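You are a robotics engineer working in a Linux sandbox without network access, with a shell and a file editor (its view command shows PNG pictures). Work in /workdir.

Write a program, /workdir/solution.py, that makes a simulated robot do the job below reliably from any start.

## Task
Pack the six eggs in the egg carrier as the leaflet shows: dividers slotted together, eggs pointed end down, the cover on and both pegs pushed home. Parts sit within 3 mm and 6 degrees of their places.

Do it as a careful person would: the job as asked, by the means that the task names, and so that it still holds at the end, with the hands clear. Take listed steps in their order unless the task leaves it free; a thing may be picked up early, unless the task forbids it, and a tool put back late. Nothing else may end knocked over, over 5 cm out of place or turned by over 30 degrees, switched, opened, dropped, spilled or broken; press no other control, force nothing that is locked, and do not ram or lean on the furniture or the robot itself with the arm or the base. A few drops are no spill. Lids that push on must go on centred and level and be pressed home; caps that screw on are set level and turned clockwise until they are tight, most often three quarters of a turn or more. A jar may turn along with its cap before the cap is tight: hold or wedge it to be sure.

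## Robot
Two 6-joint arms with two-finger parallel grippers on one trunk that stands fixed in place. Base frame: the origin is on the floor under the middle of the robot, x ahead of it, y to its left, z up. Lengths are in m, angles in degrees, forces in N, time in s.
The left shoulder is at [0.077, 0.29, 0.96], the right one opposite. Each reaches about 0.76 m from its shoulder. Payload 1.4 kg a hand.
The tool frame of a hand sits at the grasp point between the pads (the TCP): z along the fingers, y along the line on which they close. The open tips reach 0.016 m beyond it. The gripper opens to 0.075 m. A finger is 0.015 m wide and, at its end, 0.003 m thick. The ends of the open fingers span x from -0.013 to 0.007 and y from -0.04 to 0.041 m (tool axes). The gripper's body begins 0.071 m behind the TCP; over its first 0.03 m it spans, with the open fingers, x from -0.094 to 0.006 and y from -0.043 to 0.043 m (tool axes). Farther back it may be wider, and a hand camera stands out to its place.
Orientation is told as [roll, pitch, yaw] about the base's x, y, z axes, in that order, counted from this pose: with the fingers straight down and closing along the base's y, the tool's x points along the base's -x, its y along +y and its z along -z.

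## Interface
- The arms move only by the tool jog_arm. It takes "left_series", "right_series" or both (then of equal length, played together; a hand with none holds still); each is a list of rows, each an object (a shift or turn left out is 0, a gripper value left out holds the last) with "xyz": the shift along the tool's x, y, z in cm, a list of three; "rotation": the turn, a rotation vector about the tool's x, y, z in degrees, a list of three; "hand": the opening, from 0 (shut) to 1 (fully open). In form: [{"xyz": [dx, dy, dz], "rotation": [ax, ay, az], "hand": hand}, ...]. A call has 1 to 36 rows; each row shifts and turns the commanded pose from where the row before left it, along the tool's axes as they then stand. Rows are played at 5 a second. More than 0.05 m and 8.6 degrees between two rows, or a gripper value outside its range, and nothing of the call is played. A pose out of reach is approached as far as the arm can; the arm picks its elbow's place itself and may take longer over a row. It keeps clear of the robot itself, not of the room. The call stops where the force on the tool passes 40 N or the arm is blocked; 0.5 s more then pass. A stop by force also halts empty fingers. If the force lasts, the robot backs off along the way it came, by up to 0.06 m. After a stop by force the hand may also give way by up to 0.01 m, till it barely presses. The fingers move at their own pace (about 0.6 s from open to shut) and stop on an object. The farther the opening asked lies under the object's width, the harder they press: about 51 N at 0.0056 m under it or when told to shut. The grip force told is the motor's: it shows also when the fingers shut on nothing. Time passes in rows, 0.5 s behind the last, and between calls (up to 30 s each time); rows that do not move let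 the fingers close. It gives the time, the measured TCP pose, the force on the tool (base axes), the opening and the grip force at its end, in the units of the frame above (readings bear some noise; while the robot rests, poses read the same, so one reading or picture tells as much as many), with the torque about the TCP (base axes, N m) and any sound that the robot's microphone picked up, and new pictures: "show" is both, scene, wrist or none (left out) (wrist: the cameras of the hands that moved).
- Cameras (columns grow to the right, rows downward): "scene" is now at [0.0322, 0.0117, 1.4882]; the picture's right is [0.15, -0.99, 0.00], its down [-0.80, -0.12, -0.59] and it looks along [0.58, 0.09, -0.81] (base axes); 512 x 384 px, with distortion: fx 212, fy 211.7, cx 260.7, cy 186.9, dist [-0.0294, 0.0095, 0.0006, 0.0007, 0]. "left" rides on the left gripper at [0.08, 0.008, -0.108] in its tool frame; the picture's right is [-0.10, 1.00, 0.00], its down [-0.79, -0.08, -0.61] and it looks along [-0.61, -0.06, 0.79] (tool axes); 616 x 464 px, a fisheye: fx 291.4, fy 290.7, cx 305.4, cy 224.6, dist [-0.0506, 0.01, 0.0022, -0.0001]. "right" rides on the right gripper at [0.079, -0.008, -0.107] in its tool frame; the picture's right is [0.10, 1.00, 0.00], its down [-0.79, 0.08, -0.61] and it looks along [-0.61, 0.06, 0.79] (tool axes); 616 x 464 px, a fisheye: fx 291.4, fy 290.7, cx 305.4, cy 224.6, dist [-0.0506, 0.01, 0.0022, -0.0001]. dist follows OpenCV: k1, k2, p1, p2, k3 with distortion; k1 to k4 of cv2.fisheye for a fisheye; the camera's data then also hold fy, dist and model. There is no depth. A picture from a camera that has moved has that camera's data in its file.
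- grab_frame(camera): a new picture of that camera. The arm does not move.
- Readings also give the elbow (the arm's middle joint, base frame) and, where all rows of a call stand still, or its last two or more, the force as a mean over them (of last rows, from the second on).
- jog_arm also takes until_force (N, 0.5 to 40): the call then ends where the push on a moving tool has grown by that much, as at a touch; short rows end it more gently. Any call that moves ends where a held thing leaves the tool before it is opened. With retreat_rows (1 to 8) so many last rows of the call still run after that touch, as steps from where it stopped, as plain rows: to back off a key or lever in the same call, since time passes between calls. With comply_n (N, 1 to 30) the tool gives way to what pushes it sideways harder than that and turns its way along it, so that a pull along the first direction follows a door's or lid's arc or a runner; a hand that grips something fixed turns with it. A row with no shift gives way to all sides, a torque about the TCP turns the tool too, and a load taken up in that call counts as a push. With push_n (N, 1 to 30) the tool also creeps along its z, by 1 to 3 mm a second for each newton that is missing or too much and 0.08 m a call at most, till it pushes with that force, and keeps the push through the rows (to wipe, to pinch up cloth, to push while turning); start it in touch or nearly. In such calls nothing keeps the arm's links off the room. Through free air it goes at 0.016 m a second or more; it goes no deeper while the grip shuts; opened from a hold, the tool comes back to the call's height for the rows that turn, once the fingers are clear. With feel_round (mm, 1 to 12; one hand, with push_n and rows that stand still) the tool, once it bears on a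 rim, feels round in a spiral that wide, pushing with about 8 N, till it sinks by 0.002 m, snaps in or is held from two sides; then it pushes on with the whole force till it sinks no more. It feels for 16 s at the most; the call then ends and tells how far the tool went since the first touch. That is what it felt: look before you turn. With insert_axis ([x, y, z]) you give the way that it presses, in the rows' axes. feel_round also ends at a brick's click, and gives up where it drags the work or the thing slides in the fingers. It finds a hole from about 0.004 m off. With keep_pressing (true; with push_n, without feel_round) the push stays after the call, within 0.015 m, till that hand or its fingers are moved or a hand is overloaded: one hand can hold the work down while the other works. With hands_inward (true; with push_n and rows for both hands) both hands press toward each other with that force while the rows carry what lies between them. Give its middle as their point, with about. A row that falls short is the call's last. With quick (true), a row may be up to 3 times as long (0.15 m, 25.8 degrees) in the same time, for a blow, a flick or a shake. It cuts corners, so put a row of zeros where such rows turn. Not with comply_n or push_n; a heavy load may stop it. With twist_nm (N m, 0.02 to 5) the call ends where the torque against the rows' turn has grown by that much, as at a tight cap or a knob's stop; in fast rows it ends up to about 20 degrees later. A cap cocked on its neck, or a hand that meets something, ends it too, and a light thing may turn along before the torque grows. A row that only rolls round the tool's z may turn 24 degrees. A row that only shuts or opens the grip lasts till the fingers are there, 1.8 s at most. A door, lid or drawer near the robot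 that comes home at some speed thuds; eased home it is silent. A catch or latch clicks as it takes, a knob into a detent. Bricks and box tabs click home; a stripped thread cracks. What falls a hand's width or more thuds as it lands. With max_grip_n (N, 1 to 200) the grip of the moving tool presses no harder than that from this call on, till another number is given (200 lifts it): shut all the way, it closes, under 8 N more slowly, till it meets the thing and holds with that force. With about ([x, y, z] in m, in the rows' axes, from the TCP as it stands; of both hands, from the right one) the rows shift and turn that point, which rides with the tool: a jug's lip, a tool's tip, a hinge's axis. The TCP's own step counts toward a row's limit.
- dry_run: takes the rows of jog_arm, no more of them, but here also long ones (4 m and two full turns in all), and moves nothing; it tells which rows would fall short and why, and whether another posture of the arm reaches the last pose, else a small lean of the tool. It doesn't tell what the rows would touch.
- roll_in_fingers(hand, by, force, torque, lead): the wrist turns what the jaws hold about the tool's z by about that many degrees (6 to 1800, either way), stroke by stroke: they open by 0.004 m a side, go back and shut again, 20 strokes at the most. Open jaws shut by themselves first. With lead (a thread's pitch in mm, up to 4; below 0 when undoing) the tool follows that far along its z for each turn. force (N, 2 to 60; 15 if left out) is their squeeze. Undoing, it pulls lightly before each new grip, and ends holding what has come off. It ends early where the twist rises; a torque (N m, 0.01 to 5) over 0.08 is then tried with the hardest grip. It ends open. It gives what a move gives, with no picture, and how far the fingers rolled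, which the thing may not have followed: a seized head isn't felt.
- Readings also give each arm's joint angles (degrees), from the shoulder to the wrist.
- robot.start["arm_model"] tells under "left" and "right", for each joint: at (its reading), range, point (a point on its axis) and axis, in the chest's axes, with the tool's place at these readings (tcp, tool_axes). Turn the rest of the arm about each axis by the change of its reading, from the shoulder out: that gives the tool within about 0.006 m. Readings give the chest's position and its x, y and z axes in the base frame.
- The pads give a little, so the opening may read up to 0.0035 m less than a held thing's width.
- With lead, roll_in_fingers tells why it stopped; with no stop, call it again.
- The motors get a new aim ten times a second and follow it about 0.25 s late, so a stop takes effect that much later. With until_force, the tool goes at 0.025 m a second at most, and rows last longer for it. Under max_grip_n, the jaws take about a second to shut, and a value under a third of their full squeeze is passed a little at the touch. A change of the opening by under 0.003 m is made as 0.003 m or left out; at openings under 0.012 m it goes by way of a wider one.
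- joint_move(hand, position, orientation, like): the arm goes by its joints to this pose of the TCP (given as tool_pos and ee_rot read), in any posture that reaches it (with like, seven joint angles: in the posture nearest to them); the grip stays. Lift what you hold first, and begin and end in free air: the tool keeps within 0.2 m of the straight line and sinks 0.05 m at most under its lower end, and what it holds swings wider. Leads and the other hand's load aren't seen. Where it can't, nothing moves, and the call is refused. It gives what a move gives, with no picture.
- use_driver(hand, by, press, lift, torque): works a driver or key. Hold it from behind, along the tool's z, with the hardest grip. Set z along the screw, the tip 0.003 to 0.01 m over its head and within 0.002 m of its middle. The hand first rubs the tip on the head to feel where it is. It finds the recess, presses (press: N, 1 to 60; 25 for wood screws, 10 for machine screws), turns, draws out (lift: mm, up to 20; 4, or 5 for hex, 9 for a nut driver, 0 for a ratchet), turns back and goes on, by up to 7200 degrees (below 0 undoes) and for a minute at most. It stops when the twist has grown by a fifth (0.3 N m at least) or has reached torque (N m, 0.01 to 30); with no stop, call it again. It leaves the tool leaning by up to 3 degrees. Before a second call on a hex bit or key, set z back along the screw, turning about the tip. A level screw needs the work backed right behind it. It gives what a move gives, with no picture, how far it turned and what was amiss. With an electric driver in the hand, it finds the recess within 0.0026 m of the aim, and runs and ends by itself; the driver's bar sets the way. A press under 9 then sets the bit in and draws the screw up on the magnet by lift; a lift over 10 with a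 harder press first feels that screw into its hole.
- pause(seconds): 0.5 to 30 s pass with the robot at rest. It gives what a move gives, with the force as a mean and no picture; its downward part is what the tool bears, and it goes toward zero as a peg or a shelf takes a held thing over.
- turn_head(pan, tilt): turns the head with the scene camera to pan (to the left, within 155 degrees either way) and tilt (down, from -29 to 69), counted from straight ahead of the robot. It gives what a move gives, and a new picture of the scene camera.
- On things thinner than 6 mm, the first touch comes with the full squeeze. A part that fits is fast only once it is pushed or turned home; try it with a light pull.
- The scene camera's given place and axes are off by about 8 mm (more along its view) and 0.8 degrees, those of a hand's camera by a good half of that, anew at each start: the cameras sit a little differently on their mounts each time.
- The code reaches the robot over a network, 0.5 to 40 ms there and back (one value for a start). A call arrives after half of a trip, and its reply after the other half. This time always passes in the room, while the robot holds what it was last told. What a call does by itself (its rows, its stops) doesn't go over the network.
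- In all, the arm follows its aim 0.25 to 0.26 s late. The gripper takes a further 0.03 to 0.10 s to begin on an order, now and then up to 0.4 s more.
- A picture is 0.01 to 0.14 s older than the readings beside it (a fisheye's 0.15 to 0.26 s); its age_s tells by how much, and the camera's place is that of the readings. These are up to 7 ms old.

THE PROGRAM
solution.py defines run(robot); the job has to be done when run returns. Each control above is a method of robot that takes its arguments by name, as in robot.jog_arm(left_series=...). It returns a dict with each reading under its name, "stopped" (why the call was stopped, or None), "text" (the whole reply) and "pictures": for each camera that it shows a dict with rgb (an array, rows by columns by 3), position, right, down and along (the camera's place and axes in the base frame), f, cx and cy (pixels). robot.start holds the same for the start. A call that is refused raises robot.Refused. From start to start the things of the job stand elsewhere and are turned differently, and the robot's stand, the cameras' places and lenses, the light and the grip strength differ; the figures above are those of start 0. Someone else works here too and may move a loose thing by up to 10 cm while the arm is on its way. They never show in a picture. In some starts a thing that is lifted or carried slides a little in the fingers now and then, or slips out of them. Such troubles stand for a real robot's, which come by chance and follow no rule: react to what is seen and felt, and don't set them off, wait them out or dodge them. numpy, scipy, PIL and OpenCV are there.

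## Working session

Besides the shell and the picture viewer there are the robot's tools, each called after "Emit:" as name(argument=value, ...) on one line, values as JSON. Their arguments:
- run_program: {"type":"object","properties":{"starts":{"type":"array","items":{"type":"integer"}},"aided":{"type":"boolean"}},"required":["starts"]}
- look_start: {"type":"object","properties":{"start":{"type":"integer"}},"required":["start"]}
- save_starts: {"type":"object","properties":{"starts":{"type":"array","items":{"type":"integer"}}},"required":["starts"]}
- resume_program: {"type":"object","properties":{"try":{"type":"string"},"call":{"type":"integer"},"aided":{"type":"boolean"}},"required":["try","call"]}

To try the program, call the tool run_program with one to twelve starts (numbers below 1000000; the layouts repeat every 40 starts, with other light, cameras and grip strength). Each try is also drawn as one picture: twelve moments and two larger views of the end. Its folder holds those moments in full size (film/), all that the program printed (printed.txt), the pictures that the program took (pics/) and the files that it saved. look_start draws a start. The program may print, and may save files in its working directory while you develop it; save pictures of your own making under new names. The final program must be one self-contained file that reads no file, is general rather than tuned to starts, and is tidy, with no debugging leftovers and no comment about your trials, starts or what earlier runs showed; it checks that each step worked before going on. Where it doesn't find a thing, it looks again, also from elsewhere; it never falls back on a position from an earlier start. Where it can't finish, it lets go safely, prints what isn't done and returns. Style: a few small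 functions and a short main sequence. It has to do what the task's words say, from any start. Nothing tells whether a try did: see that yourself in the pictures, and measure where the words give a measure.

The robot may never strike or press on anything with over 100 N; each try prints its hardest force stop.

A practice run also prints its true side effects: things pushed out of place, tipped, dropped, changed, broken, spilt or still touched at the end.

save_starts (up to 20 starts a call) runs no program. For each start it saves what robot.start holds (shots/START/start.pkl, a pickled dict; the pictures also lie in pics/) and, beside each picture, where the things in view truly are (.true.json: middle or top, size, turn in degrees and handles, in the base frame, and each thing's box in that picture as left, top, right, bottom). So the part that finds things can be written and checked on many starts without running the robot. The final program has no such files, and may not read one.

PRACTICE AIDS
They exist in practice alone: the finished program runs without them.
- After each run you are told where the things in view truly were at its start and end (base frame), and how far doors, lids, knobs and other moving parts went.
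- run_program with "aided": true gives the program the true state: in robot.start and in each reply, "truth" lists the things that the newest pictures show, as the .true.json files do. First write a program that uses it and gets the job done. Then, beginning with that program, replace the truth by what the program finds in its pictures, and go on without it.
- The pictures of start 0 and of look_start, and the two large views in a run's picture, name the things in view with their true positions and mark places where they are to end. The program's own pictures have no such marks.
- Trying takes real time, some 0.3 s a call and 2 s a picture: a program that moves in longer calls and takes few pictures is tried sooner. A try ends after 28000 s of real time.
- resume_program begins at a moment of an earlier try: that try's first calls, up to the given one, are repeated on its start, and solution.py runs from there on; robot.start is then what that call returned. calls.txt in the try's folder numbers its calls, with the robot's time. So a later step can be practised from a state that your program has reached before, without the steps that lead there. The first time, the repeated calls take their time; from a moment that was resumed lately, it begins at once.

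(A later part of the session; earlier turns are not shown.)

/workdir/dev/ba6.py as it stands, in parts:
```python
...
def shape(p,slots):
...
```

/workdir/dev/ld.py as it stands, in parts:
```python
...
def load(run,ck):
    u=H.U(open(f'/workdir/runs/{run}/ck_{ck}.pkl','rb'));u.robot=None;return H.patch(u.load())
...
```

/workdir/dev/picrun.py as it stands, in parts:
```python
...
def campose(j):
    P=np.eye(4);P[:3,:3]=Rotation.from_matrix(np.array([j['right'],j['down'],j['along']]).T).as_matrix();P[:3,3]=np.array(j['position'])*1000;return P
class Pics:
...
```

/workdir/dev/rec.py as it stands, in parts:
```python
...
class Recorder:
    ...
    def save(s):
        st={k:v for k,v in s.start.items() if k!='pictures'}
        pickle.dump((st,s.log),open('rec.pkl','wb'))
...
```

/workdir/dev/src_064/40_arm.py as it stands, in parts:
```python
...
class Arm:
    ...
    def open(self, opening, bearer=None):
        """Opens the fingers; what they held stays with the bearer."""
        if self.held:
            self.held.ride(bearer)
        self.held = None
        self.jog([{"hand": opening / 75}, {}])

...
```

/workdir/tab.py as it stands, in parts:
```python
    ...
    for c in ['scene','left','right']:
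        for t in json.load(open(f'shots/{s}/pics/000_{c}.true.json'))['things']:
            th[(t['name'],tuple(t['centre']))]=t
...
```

```bash
cd /workdir; cat > dev/tops.py <<'E'
"""tops.py BATCH: the last pair of top views before the cover, for each try of a batch"""
import glob,json,os,sys,numpy as np,cv2
from PIL import Image
ims=[]
for d in sorted(glob.glob(f'/workdir/runs/{sys.argv[1]}_*')):
    F=sorted((int(os.path.basename(f).split('_')[0]),f) for f in glob.glob(d+'/pics/*.json') if not f.endswith('true.json'))
    J=[(n,f,json.load(open(f))) for n,f in F]
    pairs=[(a,b) for a,b in zip(J,J[1:]) if 'right' in a[1] and 'left' in b[1] and a[2]['along'][2]<-0.8 and b[2]['along'][2]<-0.8 and b[0]-a[0]>2 and a[0]>800 and min(a[2]['position'][2],b[2]['position'][2])>0.96 and max(a[2]['position'][2],b[2]['position'][2])<1.06]
    print(os.path.basename(d),[(a[0],b[0]) for a,b in pairs])
    if not pairs: continue
    for n,f,j in pairs[-1]:
        im=np.array(Image.open(f[:-5]+'.png').convert('RGB'))[0:250,150:460][::-1,::-1]
        im=np.ascontiguousarray(cv2.resize(im,None,fx=1.25,fy=1.25,interpolation=cv2.INTER_CUBIC))
        cv2.putText(im,os.path.basename(d)[4:]+' '+os.path.basename(f)[:-5],(3,14),0,.5,(255,255,0));ims.append(im)
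cols=4
for k in range(0,len(ims),12):
    part=ims[k:k+12];h,w=part[0].shape[:2];W=np.zeros((h*((len(part)+cols-1)//cols),w*cols,3),np.uint8)
    for i,m in enumerate(part):W[i//cols*h:i//cols*h+h,i%cols*w:i%cols*w+w]=m
    Image.fromarray(W).save(f'/workdir/pics/tops{k//12}.png')
E
python3 dev/tops.py 064
```

```text
064_start140 [(1161, 1165)]
064_start149 [(1235, 1239)]
064_start155 [(1078, 1082)]
064_start156 [(1174, 1178)]
064_start158 [(1106, 1111)]
064_start159 [(1099, 1103)]
064_start161 [(1137, 1141)]
064_start162 [(1090, 1094)]
064_start163 [(1084, 1088)]
064_start167 [(1100, 1104)]
064_start168 [(1058, 1062)]
064_start179 [(1135, 1140)]
```

View /workdir/pics/tops0.png

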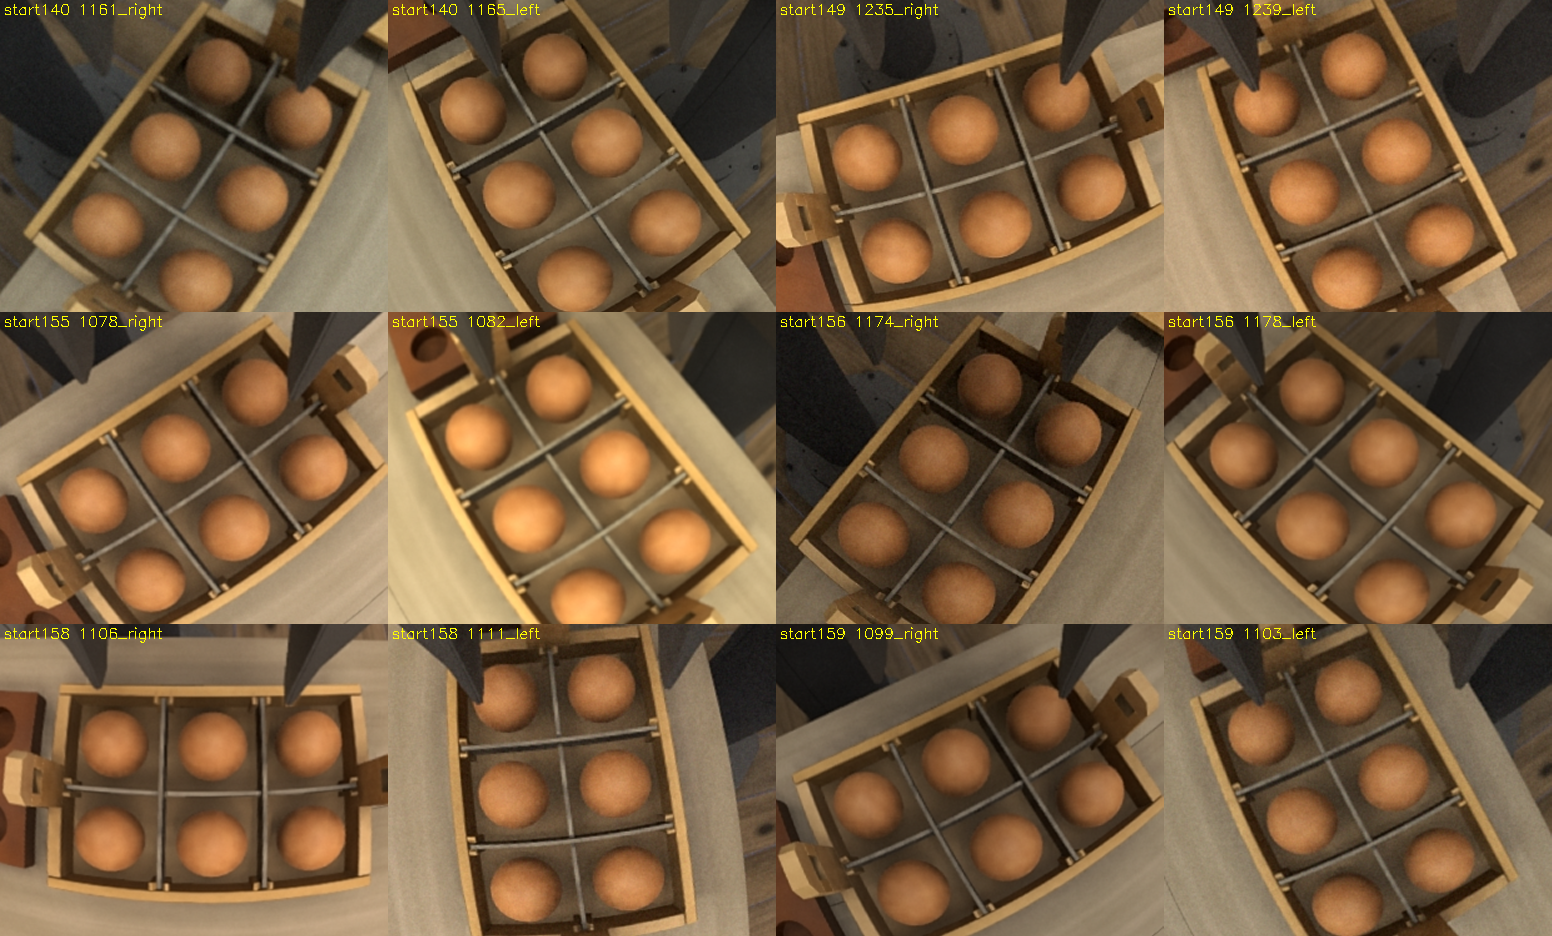

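View /workdir/pics/tops1.png

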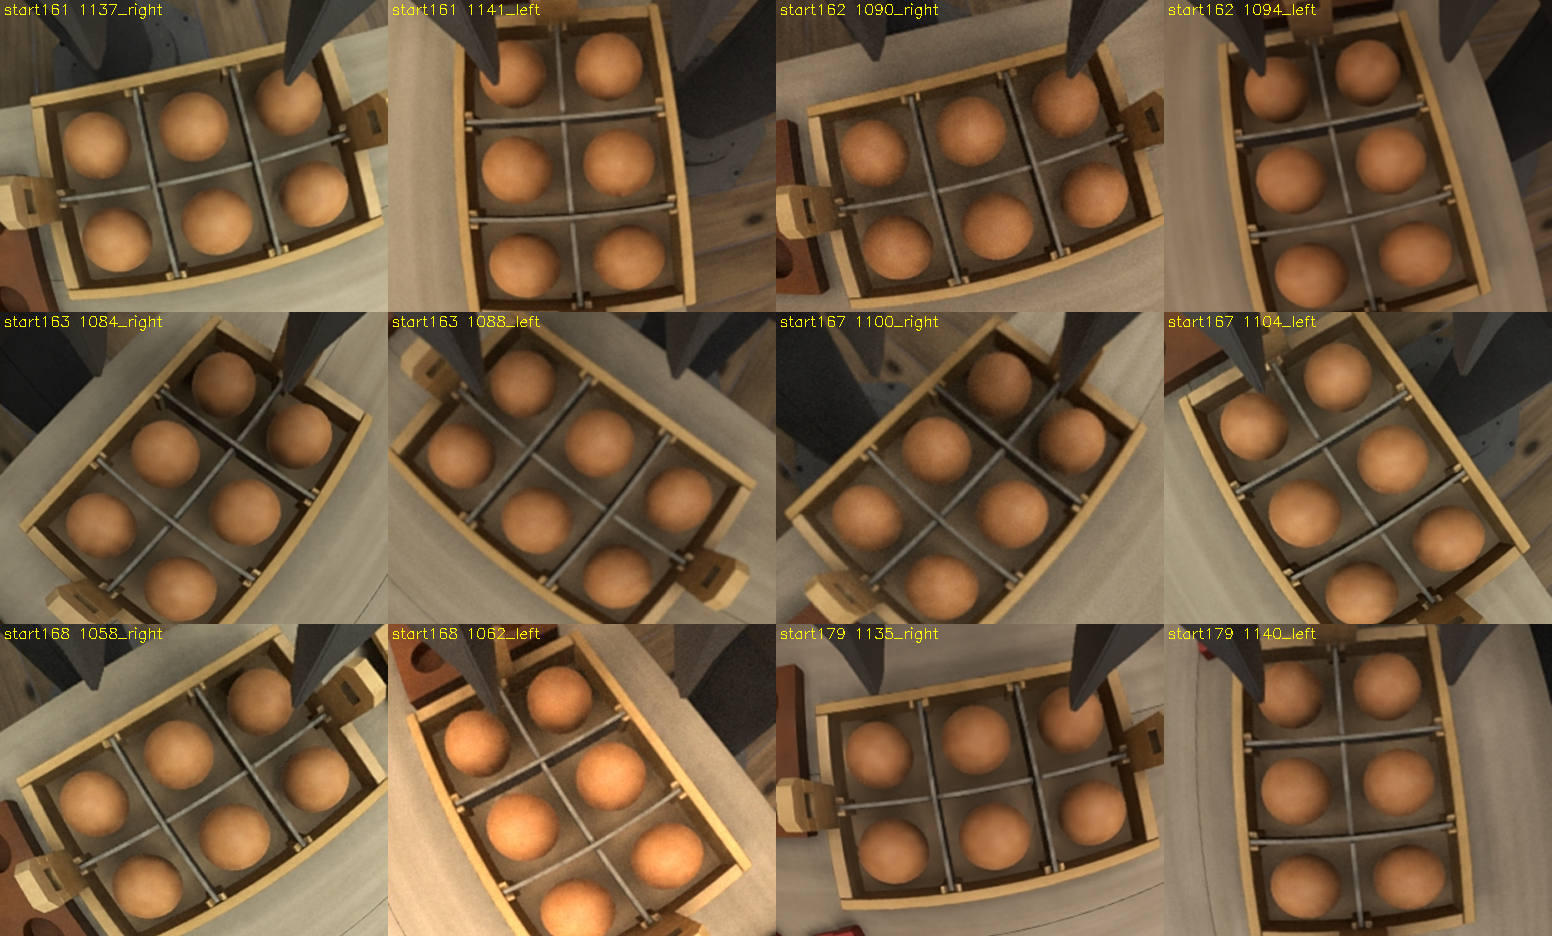

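```bash
cd /workdir; cat dev/mk.sh; echo ----; cat dev/job_full.py; echo ----; cat dev/fin.py; echo ----; cat dev/slips.py; ls dev | tr '\n' ' '; df -h /workdir | tail -1
```

```text
#!/bin/bash
# mk.sh [run ck]: writes the dev wrapper; prints the call to resume from
R=None
if [ -n "$1" ]; then R="'/workdir/runs/$1/ck_$2.pkl'"
python3 - <<P
import pickle
d='/workdir/runs/$1/';n=int([l for l in open(d+'log.txt') if l.rstrip().endswith('CHECKPOINT $2')][0].split()[0])
print('resume call',n+len(open(d+'calls.txt').readlines())-len(pickle.load(open(d+'rec.pkl','rb'))[1]))
P
fi
cat > /workdir/solution.py <<F
import sys;sys.path.insert(0,'/workdir/dev')
def run(robot):
    import harness,job
    harness.main(robot,job.body,$R)
F
----
import lib,harness as H
from lib import *
UPTO=16
def body(robot,cell):
    if cell is None:cell=Cell(robot);cell.at=0
    try:
      while cell.at<min(len(STEPS),UPTO):
        name,step=STEPS[cell.at];H.log('#####',name);H.STEP[0]=name;lib.complete(cell,step);cell.at+=1
        if cell.at==1:H.log(*[t.name[:3]+H.f3(t.pose[:3,3]) for t in cell.things])
        H.checkpoint(cell,str(cell.at))
    except Failed as e:print('NOT DONE',name,e)
    H.log('##### finish');H.STEP[0]='finish';lib.complete(cell,finish)
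----
"""fin.py RUN..: the last true pose of each part relative to the carrier (worst errors), and the troubles"""
from lib import *
for run in sys.argv[1:]:
    d=f'/workdir/runs/{run}/'
    if not os.path.exists(d+'rec.pkl'):print(run,'no record');continue
    st,log=pickle.load(open(d+'rec.pkl','rb'));last={}
    seats={'brown egg':[(x,y,34) for x,y in CUPS],'long divider':[(0,0,32)],'short divider':[(31,0,32),(-31,0,32)],'carrier cover':[(0,0,72)],'locking peg':[(96,0,88),(-96,0,88)]};ref=None
    for i,(n,k,r) in enumerate(log):
        T=r.get('truth') or [];C=[t for t in T if t['name']=='egg carrier']
        if not C:continue
        C=flat(*np.array(C[0]['centre'][:2])*1000,C[0]['yaw'])
        if ref is not None and C[:3,0]@ref<0:C=C@turn('z',180.)
        ref=C[:3,0]
        for t in T:
            p=apply(inv(C),np.array([t['centre']])*1000)[0]
            for s in seats.get(t['name'],[]):
                if norm(p-s)<14:last[t['name'],s]=(norm(p-s),t['tilt'])
    out=[]
    for nm,S in seats.items():out.append(nm.split()[0][:5]+' '+' '.join('%.0f/%s'%last[nm,s] if (nm,s) in last else '-' for s in S))
    print(run[4:],len(log),' | '.join(out))
----
import pickle,sys,glob,re,os
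for r in sorted(glob.glob('/workdir/runs/'+sys.argv[1])):
    try:st,log=pickle.load(open(r+'/rec.pkl','rb'))
    except Exception:continue
    if len(log)<300:continue
    ev=[]
    steps=[(int(l.split()[0]),l.split('#####')[1].strip()) for l in open(r+'/log.txt') if '#####' in l and l.split()[0].isdigit()] if os.path.exists(r+'/log.txt') else []
    for i,(n,k,d) in enumerate(log):
        if d.get('stopped') and 'left the tool' in d['stopped']:
            s=[x for x in steps if x[0]<=i]
            ev.append((i+1,s[-1][1] if s else '?',round(d['time_s'])))
    print(r[14:],len(log),steps[0][1] if steps else '',ev)
__pycache__ a1.py a2.py a3.py a4.py a5.py an1.py an2.py an3.py an4.py an5.py an6.py an7.py an8.py an9.py b1.py ba.py ba2.py ba3.py ba4.py ba5.py ba6.py c1.py c2.py c3.py c4.py c5.py car22.pkl col.py col_hyst.py col_survey.py cols.pkl cv.py dbg.py deck.py dgr.py dv.py e1.py eg.py ev.py ex.py far.py fin.py g1.py g2.py g3.py g4.py h1.py harness.py held.py j1.py job.py job_div.py job_fall.py job_full.py job_grip.py job_main.py job_rake.py job_reach.py k1.py k2.py kin.py lapse.py last.py lay.py ld.py le.py le2.py le3.py lg.sh lib.py meas1.py meas2.py meas3.py meas4.py meas5.py meas6.py mk.sh mont.py mv.py o27.pkl oor.py p1.py p2.py pegz.py pg.py pg2.py picrun.py plot.py queue.json r1.py r2.py rd.py rec.py rect.py rel.py s1.py s2.py s3.py s4.py shadow.py slides.py slips.py solution_054.py solution_064.py src_033 src_042 src_046 src_050 src_051 src_054 src_056 src_061 src_064 sub.py sv.py sv2.py sv3.py sysid.py sysid2.py t1.py t2.py t3.py t4.py t5.py t6.py t7.py t8.py t9.py tops.py tr.py truth.py unused.py vis.py w1.py ways.py /dev/vda        252G   13G   70G  15% /
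```

```bash
cd /workdir; cp dev/job_full.py dev/job.py; dev/mk.sh; cat solution.py; diff -r src dev/src_064 && echo "src = 064"
```

```text
import sys;sys.path.insert(0,'/workdir/dev')
def run(robot):
    import harness,job
    harness.main(robot,job.body,None)
src = 064
```

Emit:
run_program(starts=[141,144,169,170,172,174,175,176,177,178,182,183], aided=true)

```text
start 141: the program ran to its end; ended at 1626 s after 1659 calls; force stops 0; side effects: none; picture: runs/065_start141/film.png
truly, at the start (base frame, m): egg carrier middle [0.572, 0.038, 0.791], turned -174.0 degrees; long divider middle [0.56, 0.34, 0.76], turned -90.0 degrees; short divider middle [0.61, 0.34, 0.76], turned -90.0 degrees; short divider middle [0.66, 0.34, 0.76], turned -90.0 degrees; brown egg middle [0.397, -0.175, 0.774], turned -90.0 degrees; brown egg middle [0.653, -0.141, 0.768], turned -11.0 degrees; brown egg middle [0.397, -0.25, 0.774], turned -90.0 degrees; brown egg middle [0.472, -0.25, 0.774], turned -90.0 degrees; brown egg middle [0.405, -0.391, 0.768], turned -156.0 degrees; brown egg middle [0.472, -0.325, 0.774], turned -90.0 degrees; carrier cover middle [0.451, 0.295, 0.768], turned -90.0 degrees; locking peg middle [0.539, -0.123, 0.75], turned 90.0 degrees; locking peg middle [0.551, -0.293, 0.75], turned -147.0 degrees
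truly, at the end (base frame, m): egg carrier middle [0.373, -0.006, 0.791], turned -91.0 degrees; carrier cover middle [0.372, -0.006, 0.812], turned -91.0 degrees; locking peg middle [0.376, 0.09, 0.828], turned 89.0 degrees; locking peg middle [0.372, -0.103, 0.828], turned -92.0 degrees
1088 turn egg 0
cpu 295

start 144: the program ran to its end; ended at 1568 s after 1606 calls; force stops 0; side effects: none; picture: runs/065_start144/film.png
truly, at the start (base frame, m): egg carrier middle [0.504, 0.083, 0.791], turned 13.0 degrees; long divider middle [0.56, 0.39, 0.76], turned -90.0 degrees; short divider middle [0.61, 0.39, 0.76], turned -90.0 degrees; short divider middle [0.66, 0.39, 0.76], turned -90.0 degrees; brown egg middle [0.397, -0.125, 0.774], turned -90.0 degrees; brown egg middle [0.472, -0.125, 0.774], turned -90.0 degrees; brown egg middle [0.397, -0.2, 0.774], turned -90.0 degrees; brown egg middle [0.472, -0.2, 0.774], turned -90.0 degrees; brown egg middle [0.397, -0.275, 0.774], turned -90.0 degrees; brown egg middle [0.472, -0.275, 0.774], turned -90.0 degrees; carrier cover middle [0.435, 0.419, 0.768], turned -78.0 degrees; locking peg middle [0.585, -0.11, 0.75], turned 39.0 degrees; locking peg middle [0.649, -0.244, 0.75], turned -101.0 degrees
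truly, at the end (base frame, m): egg carrier middle [0.377, 0.041, 0.791], turned -90.0 degrees; carrier cover middle [0.377, 0.041, 0.812], turned 91.0 degrees; locking peg middle [0.377, -0.055, 0.828], turned -90.0 degrees; locking peg middle [0.377, 0.137, 0.828], turned 90.0 degrees
cpu 229

start 169: the program ran to its end; ended at 1415 s after 1446 calls; force stops 0; side effects: none; picture: runs/065_start169/film.png
truly, at the start (base frame, m): egg carrier middle [0.463, 0.078, 0.791], turned 52.0 degrees; long divider middle [0.51, 0.34, 0.76], turned -90.0 degrees; short divider middle [0.56, 0.34, 0.76], turned -90.0 degrees; short divider middle [0.61, 0.34, 0.76], turned -90.0 degrees; brown egg middle [0.347, -0.175, 0.774], turned -90.0 degrees; brown egg middle [0.422, -0.175, 0.774], turned -90.0 degrees; brown egg middle [0.347, -0.25, 0.774], turned -90.0 degrees; brown egg middle [0.422, -0.25, 0.774], turned -90.0 degrees; brown egg middle [0.347, -0.325, 0.774], turned -90.0 degrees; brown egg middle [0.422, -0.325, 0.774], turned -90.0 degrees; carrier cover middle [0.372, 0.383, 0.768], turned 78.0 degrees; locking peg middle [0.539, -0.238, 0.75], turned -120.0 degrees; locking peg middle [0.561, -0.342, 0.75], turned 150.0 degrees
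truly, at the end (base frame, m): egg carrier middle [0.336, -0.002, 0.791], turned 89.0 degrees; carrier cover middle [0.337, -0.001, 0.812], turned -91.0 degrees; locking peg middle [0.334, -0.098, 0.828], turned -90.0 degrees; locking peg middle [0.336, 0.094, 0.828], turned 89.0 degrees
1071 the cover / approach : the cover is not where it was
cpu 189

start 170: the program ran to its end; ended at 1542 s after 1579 calls; force stops 0; side effects: none; picture: runs/065_start170/film.png
truly, at the start (base frame, m): egg carrier middle [0.525, 0.041, 0.791], turned 130.0 degrees; long divider middle [0.51, 0.34, 0.76], turned -90.0 degrees; short divider middle [0.56, 0.34, 0.76], turned -90.0 degrees; short divider middle [0.61, 0.34, 0.76], turned -90.0 degrees; brown egg middle [0.347, -0.175, 0.774], turned -90.0 degrees; brown egg middle [0.422, -0.175, 0.774], turned -90.0 degrees; brown egg middle [0.347, -0.25, 0.774], turned -90.0 degrees; brown egg middle [0.422, -0.25, 0.774], turned -90.0 degrees; brown egg middle [0.347, -0.325, 0.774], turned -90.0 degrees; brown egg middle [0.422, -0.325, 0.774], turned -90.0 degrees; carrier cover middle [0.367, 0.352, 0.768], turned 77.0 degrees; locking peg middle [0.52, -0.166, 0.75], turned -39.0 degrees; locking peg middle [0.611, -0.208, 0.75], turned -103.0 degrees
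truly, at the end (base frame, m): egg carrier middle [0.336, 0.007, 0.791], turned 91.0 degrees; carrier cover middle [0.337, 0.006, 0.812], turned -89.0 degrees; locking peg middle [0.338, -0.089, 0.828], turned -89.0 degrees; locking peg middle [0.335, 0.103, 0.828], turned 91.0 degrees
cpu 218

start 172: the program ran to its end; ended at 1618 s after 1664 calls; force stops 0; side effects: none; picture: runs/065_start172/film.png
truly, at the start (base frame, m): egg carrier middle [0.447, 0.162, 0.791], turned -108.0 degrees; long divider middle [0.51, 0.44, 0.76], turned -90.0 degrees; short divider middle [0.56, 0.44, 0.76], turned -90.0 degrees; short divider middle [0.61, 0.44, 0.76], turned -90.0 degrees; brown egg middle [0.347, -0.075, 0.774], turned -90.0 degrees; brown egg middle [0.422, -0.075, 0.774], turned -90.0 degrees; brown egg middle [0.347, -0.15, 0.774], turned -90.0 degrees; brown egg middle [0.422, -0.15, 0.774], turned -90.0 degrees; brown egg middle [0.348, -0.285, 0.768], turned -148.0 degrees; brown egg middle [0.422, -0.225, 0.774], turned -90.0 degrees; carrier cover middle [0.381, 0.451, 0.768], turned -93.0 degrees; locking peg middle [0.573, -0.029, 0.75], turned 160.0 degrees; locking peg middle [0.571, -0.134, 0.75], turned 102.0 degrees
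truly, at the end (base frame, m): egg carrier middle [0.331, 0.09, 0.791], turned -89.0 degrees; carrier cover middle [0.331, 0.091, 0.812], turned 91.0 degrees; locking peg middle [0.33, 0.186, 0.828], turned 91.0 degrees; locking peg middle [0.332, -0.006, 0.828], turned -89.0 degrees
687 egg 3 of 6 / approach : the fingers do not get round the egg
cpu 226

start 174: the program ran to its end; ended at 1464 s after 1479 calls; force stops 0; side effects: none; picture: runs/065_start174/film.png
truly, at the start (base frame, m): egg carrier middle [0.404, 0.103, 0.791], turned 177.0 degrees; long divider middle [0.41, 0.44, 0.76], turned -90.0 degrees; short divider middle [0.46, 0.44, 0.76], turned -90.0 degrees; short divider middle [0.51, 0.44, 0.76], turned -90.0 degrees; brown egg middle [0.247, -0.075, 0.774], turned -90.0 degrees; brown egg middle [0.322, -0.075, 0.774], turned -90.0 degrees; brown egg middle [0.247, -0.15, 0.774], turned -90.0 degrees; brown egg middle [0.322, -0.15, 0.774], turned -90.0 degrees; brown egg middle [0.247, -0.225, 0.774], turned -90.0 degrees; brown egg middle [0.322, -0.225, 0.774], turned -90.0 degrees; carrier cover middle [0.289, 0.506, 0.768], turned -101.0 degrees; locking peg middle [0.434, -0.12, 0.75], turned 68.0 degrees; locking peg middle [0.442, -0.296, 0.75], turned -154.0 degrees; leaflet middle [0.718, -0.007, 0.873], turned -80.0 degrees
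truly, at the end (base frame, m): egg carrier middle [0.341, 0.091, 0.791], turned 91.0 degrees; carrier cover middle [0.341, 0.092, 0.812], turned 91.0 degrees; locking peg middle [0.338, 0.187, 0.828], turned 91.0 degrees; locking peg middle [0.342, -0.005, 0.828], turned -89.0 degrees
cpu 223

start 175: the program ran to its end; ended at 1470 s after 1517 calls; force stops 0; side effects: none; picture: runs/065_start175/film.png
truly, at the start (base frame, m): egg carrier middle [0.401, 0.015, 0.791], turned -76.0 degrees; long divider middle [0.46, 0.29, 0.76], turned -90.0 degrees; short divider middle [0.51, 0.29, 0.76], turned -90.0 degrees; short divider middle [0.56, 0.29, 0.76], turned -90.0 degrees; brown egg middle [0.297, -0.225, 0.774], turned -90.0 degrees; brown egg middle [0.372, -0.225, 0.774], turned -90.0 degrees; brown egg middle [0.297, -0.3, 0.774], turned -90.0 degrees; brown egg middle [0.372, -0.3, 0.774], turned -90.0 degrees; brown egg middle [0.281, -0.511, 0.768], turned 173.0 degrees; brown egg middle [0.372, -0.375, 0.774], turned -90.0 degrees; carrier cover middle [0.346, 0.381, 0.768], turned 98.0 degrees; locking peg middle [0.561, -0.219, 0.75], turned -128.0 degrees; locking peg middle [0.558, -0.322, 0.75], turned -145.0 degrees
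truly, at the end (base frame, m): egg carrier middle [0.337, 0.002, 0.791], turned -89.0 degrees; carrier cover middle [0.337, 0.004, 0.812], turned -89.0 degrees; locking peg middle [0.335, 0.098, 0.828], turned 90.0 degrees; locking peg middle [0.337, -0.094, 0.828], turned -89.0 degrees
cpu 221

start 176: the program ran to its end; ended at 1585 s after 1628 calls; force stops 0; side effects: none; picture: runs/065_start176/film.png
truly, at the start (base frame, m): egg carrier middle [0.485, 0.181, 0.791], turned 35.0 degrees; long divider middle [0.46, 0.49, 0.76], turned -90.0 degrees; short divider middle [0.51, 0.49, 0.76], turned -90.0 degrees; short divider middle [0.56, 0.49, 0.76], turned -90.0 degrees; brown egg middle [0.298, -0.025, 0.774], turned -90.0 degrees; brown egg middle [0.373, -0.025, 0.774], turned -90.0 degrees; brown egg middle [0.298, -0.1, 0.774], turned -90.0 degrees; brown egg middle [0.373, -0.1, 0.774], turned -90.0 degrees; brown egg middle [0.297, -0.175, 0.774], turned -90.0 degrees; brown egg middle [0.372, -0.175, 0.774], turned -90.0 degrees; carrier cover middle [0.328, 0.497, 0.768], turned 100.0 degrees; locking peg middle [0.472, -0.008, 0.75], turned -97.0 degrees; locking peg middle [0.546, -0.077, 0.75], turned -72.0 degrees
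truly, at the end (base frame, m): egg carrier middle [0.339, 0.143, 0.791], turned 91.0 degrees; brown egg middle [0.308, 0.08, 0.774], turned -100.0 degrees; carrier cover middle [0.339, 0.143, 0.812], turned -90.0 degrees; locking peg middle [0.338, 0.239, 0.828], turned 91.0 degrees; locking peg middle [0.339, 0.046, 0.828], turned -89.0 degrees
1221 peg 1 of 2 / approach : the peg is not where it was
cpu 250

start 177: the program ran to its end; ended at 1655 s after 1607 calls; force stops 0; side effects: none; picture: runs/065_start177/film.png
truly, at the start (base frame, m): egg carrier middle [0.455, -0.003, 0.791], turned -118.0 degrees; long divider middle [0.46, 0.29, 0.76], turned -90.0 degrees; short divider middle [0.51, 0.29, 0.76], turned -90.0 degrees; short divider middle [0.56, 0.29, 0.76], turned -90.0 degrees; brown egg middle [0.297, -0.225, 0.774], turned -90.0 degrees; brown egg middle [0.372, -0.225, 0.774], turned -90.0 degrees; brown egg middle [0.297, -0.3, 0.774], turned -90.0 degrees; brown egg middle [0.372, -0.3, 0.774], turned -90.0 degrees; brown egg middle [0.297, -0.375, 0.774], turned -90.0 degrees; brown egg middle [0.372, -0.375, 0.774], turned -90.0 degrees; carrier cover middle [0.322, 0.315, 0.768], turned 98.0 degrees; locking peg middle [0.522, -0.245, 0.75], turned -117.0 degrees; locking peg middle [0.53, -0.327, 0.75], turned -161.0 degrees
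truly, at the end (base frame, m): egg carrier middle [0.331, -0.007, 0.791], turned -92.0 degrees; carrier cover middle [0.331, -0.006, 0.812], turned 88.0 degrees; locking peg middle [0.326, -0.103, 0.828], turned -92.0 degrees; locking peg middle [0.334, 0.089, 0.828], turned 88.0 degrees
449 egg 1 of 6 / slide : the right arm was stopped: stopped in row 1 (right hand): the held thing left the tool; the commanded pose is now the measured one
713 slide noted [41.8 40.0] [0.0 -0.0 -12.1]
1093 leaning [40.1]
cpu 274

start 178: the program ran to its end; ended at 1488 s after 1501 calls; force stops 0; side effects: none; picture: runs/065_start178/film.png
truly, at the start (base frame, m): egg carrier middle [0.487, 0.13, 0.791], turned 5.0 degrees; long divider middle [0.46, 0.44, 0.76], turned -90.0 degrees; short divider middle [0.51, 0.44, 0.76], turned -90.0 degrees; short divider middle [0.56, 0.44, 0.76], turned -90.0 degrees; brown egg middle [0.297, -0.075, 0.774], turned -90.0 degrees; brown egg middle [0.451, -0.029, 0.768], turned -9.0 degrees; brown egg middle [0.297, -0.15, 0.774], turned -90.0 degrees; brown egg middle [0.372, -0.15, 0.774], turned -90.0 degrees; brown egg middle [0.297, -0.225, 0.774], turned -90.0 degrees; brown egg middle [0.372, -0.225, 0.774], turned -90.0 degrees; carrier cover middle [0.336, 0.414, 0.768], turned -79.0 degrees; locking peg middle [0.526, -0.134, 0.75], turned 37.0 degrees; locking peg middle [0.452, -0.225, 0.75], turned -109.0 degrees; leaflet middle [0.716, 0.113, 0.873], turned -90.0 degrees
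truly, at the end (base frame, m): egg carrier middle [0.338, 0.116, 0.791], turned 90.0 degrees; carrier cover middle [0.338, 0.116, 0.812], turned 90.0 degrees; locking peg middle [0.338, 0.212, 0.828], turned 90.0 degrees; locking peg middle [0.338, 0.02, 0.828], turned -90.0 degrees
cpu 272

start 182: the program ran to its end; ended at 1452 s after 1469 calls; force stops 0; side effects: none; picture: runs/065_start182/film.png
truly, at the start (base frame, m): egg carrier middle [0.358, 0.151, 0.791], turned -139.0 degrees; long divider middle [0.41, 0.44, 0.76], turned -90.0 degrees; short divider middle [0.46, 0.44, 0.76], turned -90.0 degrees; short divider middle [0.51, 0.44, 0.76], turned -90.0 degrees; brown egg middle [0.247, -0.075, 0.774], turned -90.0 degrees; brown egg middle [0.419, -0.053, 0.768], turned 170.0 degrees; brown egg middle [0.247, -0.15, 0.774], turned -90.0 degrees; brown egg middle [0.322, -0.15, 0.774], turned -90.0 degrees; brown egg middle [0.247, -0.225, 0.774], turned -90.0 degrees; brown egg middle [0.322, -0.225, 0.774], turned -90.0 degrees; carrier cover middle [0.293, 0.431, 0.768], turned 80.0 degrees; locking peg middle [0.505, -0.024, 0.75], turned -166.0 degrees; locking peg middle [0.411, -0.219, 0.75], turned 103.0 degrees; leaflet middle [0.708, 0.038, 0.873], turned -84.0 degrees
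truly, at the end (base frame, m): egg carrier middle [0.336, 0.09, 0.791], turned -90.0 degrees; carrier cover middle [0.334, 0.09, 0.812], turned -90.0 degrees; locking peg middle [0.335, 0.186, 0.828], turned 89.0 degrees; locking peg middle [0.335, -0.006, 0.828], turned -90.0 degrees
cpu 207

start 183: the program ran to its end; ended at 1510 s after 1551 calls; force stops 0; side effects: none; picture: runs/065_start183/film.png
truly, at the start (base frame, m): egg carrier middle [0.466, 0.03, 0.791], turned 158.0 degrees; long divider middle [0.51, 0.34, 0.76], turned -90.0 degrees; short divider middle [0.56, 0.34, 0.76], turned -90.0 degrees; short divider middle [0.61, 0.34, 0.76], turned -90.0 degrees; brown egg middle [0.347, -0.175, 0.774], turned -90.0 degrees; brown egg middle [0.422, -0.175, 0.774], turned -90.0 degrees; brown egg middle [0.347, -0.25, 0.774], turned -90.0 degrees; brown egg middle [0.422, -0.25, 0.774], turned -90.0 degrees; brown egg middle [0.487, -0.439, 0.768], turned 16.0 degrees; brown egg middle [0.422, -0.325, 0.774], turned -90.0 degrees; carrier cover middle [0.373, 0.322, 0.768], turned 103.0 degrees; locking peg middle [0.537, -0.142, 0.75], turned 133.0 degrees; locking peg middle [0.511, -0.36, 0.75], turned -35.0 degrees; leaflet middle [0.74, 0.0, 0.873], turned -99.0 degrees
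truly, at the end (base frame, m): egg carrier middle [0.347, -0.002, 0.791], turned 89.0 degrees; carrier cover middle [0.347, -0.003, 0.812], turned 89.0 degrees; locking peg middle [0.349, 0.094, 0.828], turned 89.0 degrees; locking peg middle [0.345, -0.099, 0.828], turned -91.0 degrees
cpu 224
```

```bash
cd /workdir; cp dev/solution_064.py solution.py; cd dev; python3 fin.py $(cd ../runs; ls -d 065_*); python3 slips.py '065_*'
```

```text
start141 1659 brown 0/0 1/0 0/0 1/1 0/1 1/0 | long 1/0 | short 1/0 0/0 | carri 1/0 | locki 1/0 1/0
start144 1606 brown 1/1 1/0 0/1 0/1 0/1 0/1 | long 0/0 | short 1/0 0/0 | carri 0/0 | locki 0/0 0/0
start169 1446 brown 0/1 1/0 0/0 1/1 1/0 1/0 | long 0/0 | short 1/0 0/0 | carri 1/0 | locki 2/0 0/0
start170 1579 brown 1/0 1/1 1/0 0/2 1/0 0/0 | long 1/0 | short 1/0 0/0 | carri 1/0 | locki 1/0 0/0
start172 1664 brown 1/0 1/0 1/1 1/0 1/0 1/0 | long 1/0 | short 1/0 1/0 | carri 1/0 | locki 1/0 1/0
start174 1479 brown 1/1 0/0 1/2 0/0 1/1 0/2 | long 0/0 | short 1/0 2/0 | carri 1/0 | locki 1/0 1/0
start175 1517 brown 1/0 0/0 1/2 0/2 1/0 1/1 | long 1/0 | short 2/0 0/0 | carri 2/0 | locki 2/0 0/0
start176 1628 brown 1/0 1/2 1/0 0/0 1/1 0/1 | long 1/0 | short 0/0 1/0 | carri 0/0 | locki 1/0 2/0
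start177 1607 brown 0/0 0/0 0/0 1/2 1/0 1/0 | long 0/0 | short 0/0 0/0 | carri 1/0 | locki 2/0 0/0
start178 1501 brown 1/0 0/1 1/0 0/0 1/0 1/0 | long 1/0 | short 1/0 1/0 | carri 0/0 | locki 0/0 0/0
start182 1469 brown 0/0 0/0 0/2 0/3 0/0 0/1 | long 0/0 | short 0/0 0/0 | carri 2/0 | locki 1/0 1/0
start183 1551 brown 0/0 0/2 0/1 0/3 0/0 0/0 | long 0/0 | short 1/0 0/0 | carri 1/0 | locki 0/0 1/0
065_start141 1659 finding the parts []
065_start144 1606 finding the parts []
065_start169 1446 finding the parts []
065_start170 1579 finding the parts []
065_start172 1664 finding the parts []
065_start174 1479 finding the parts []
065_start175 1517 finding the parts []
065_start176 1628 finding the parts []
065_start177 1607 finding the parts [(449, 'egg 1 of 6', 515)]
065_start178 1501 finding the parts []
065_start182 1469 finding the parts []
065_start183 1551 finding the parts []
```

View /workdir/runs/065_start177/film.png

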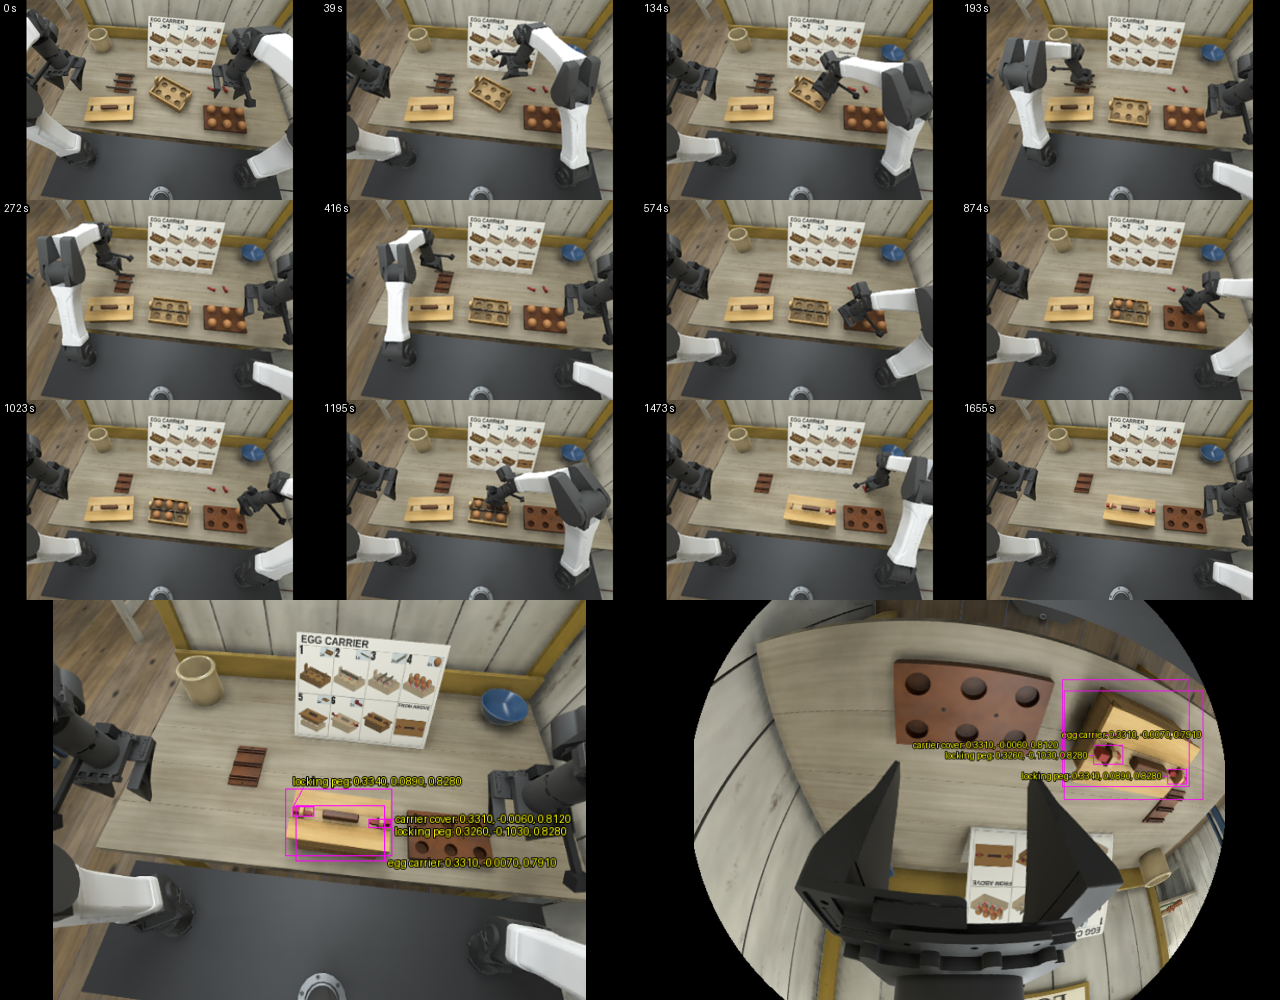

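```bash
cd /workdir; dev/mk.sh
```

```text
(no output)
```

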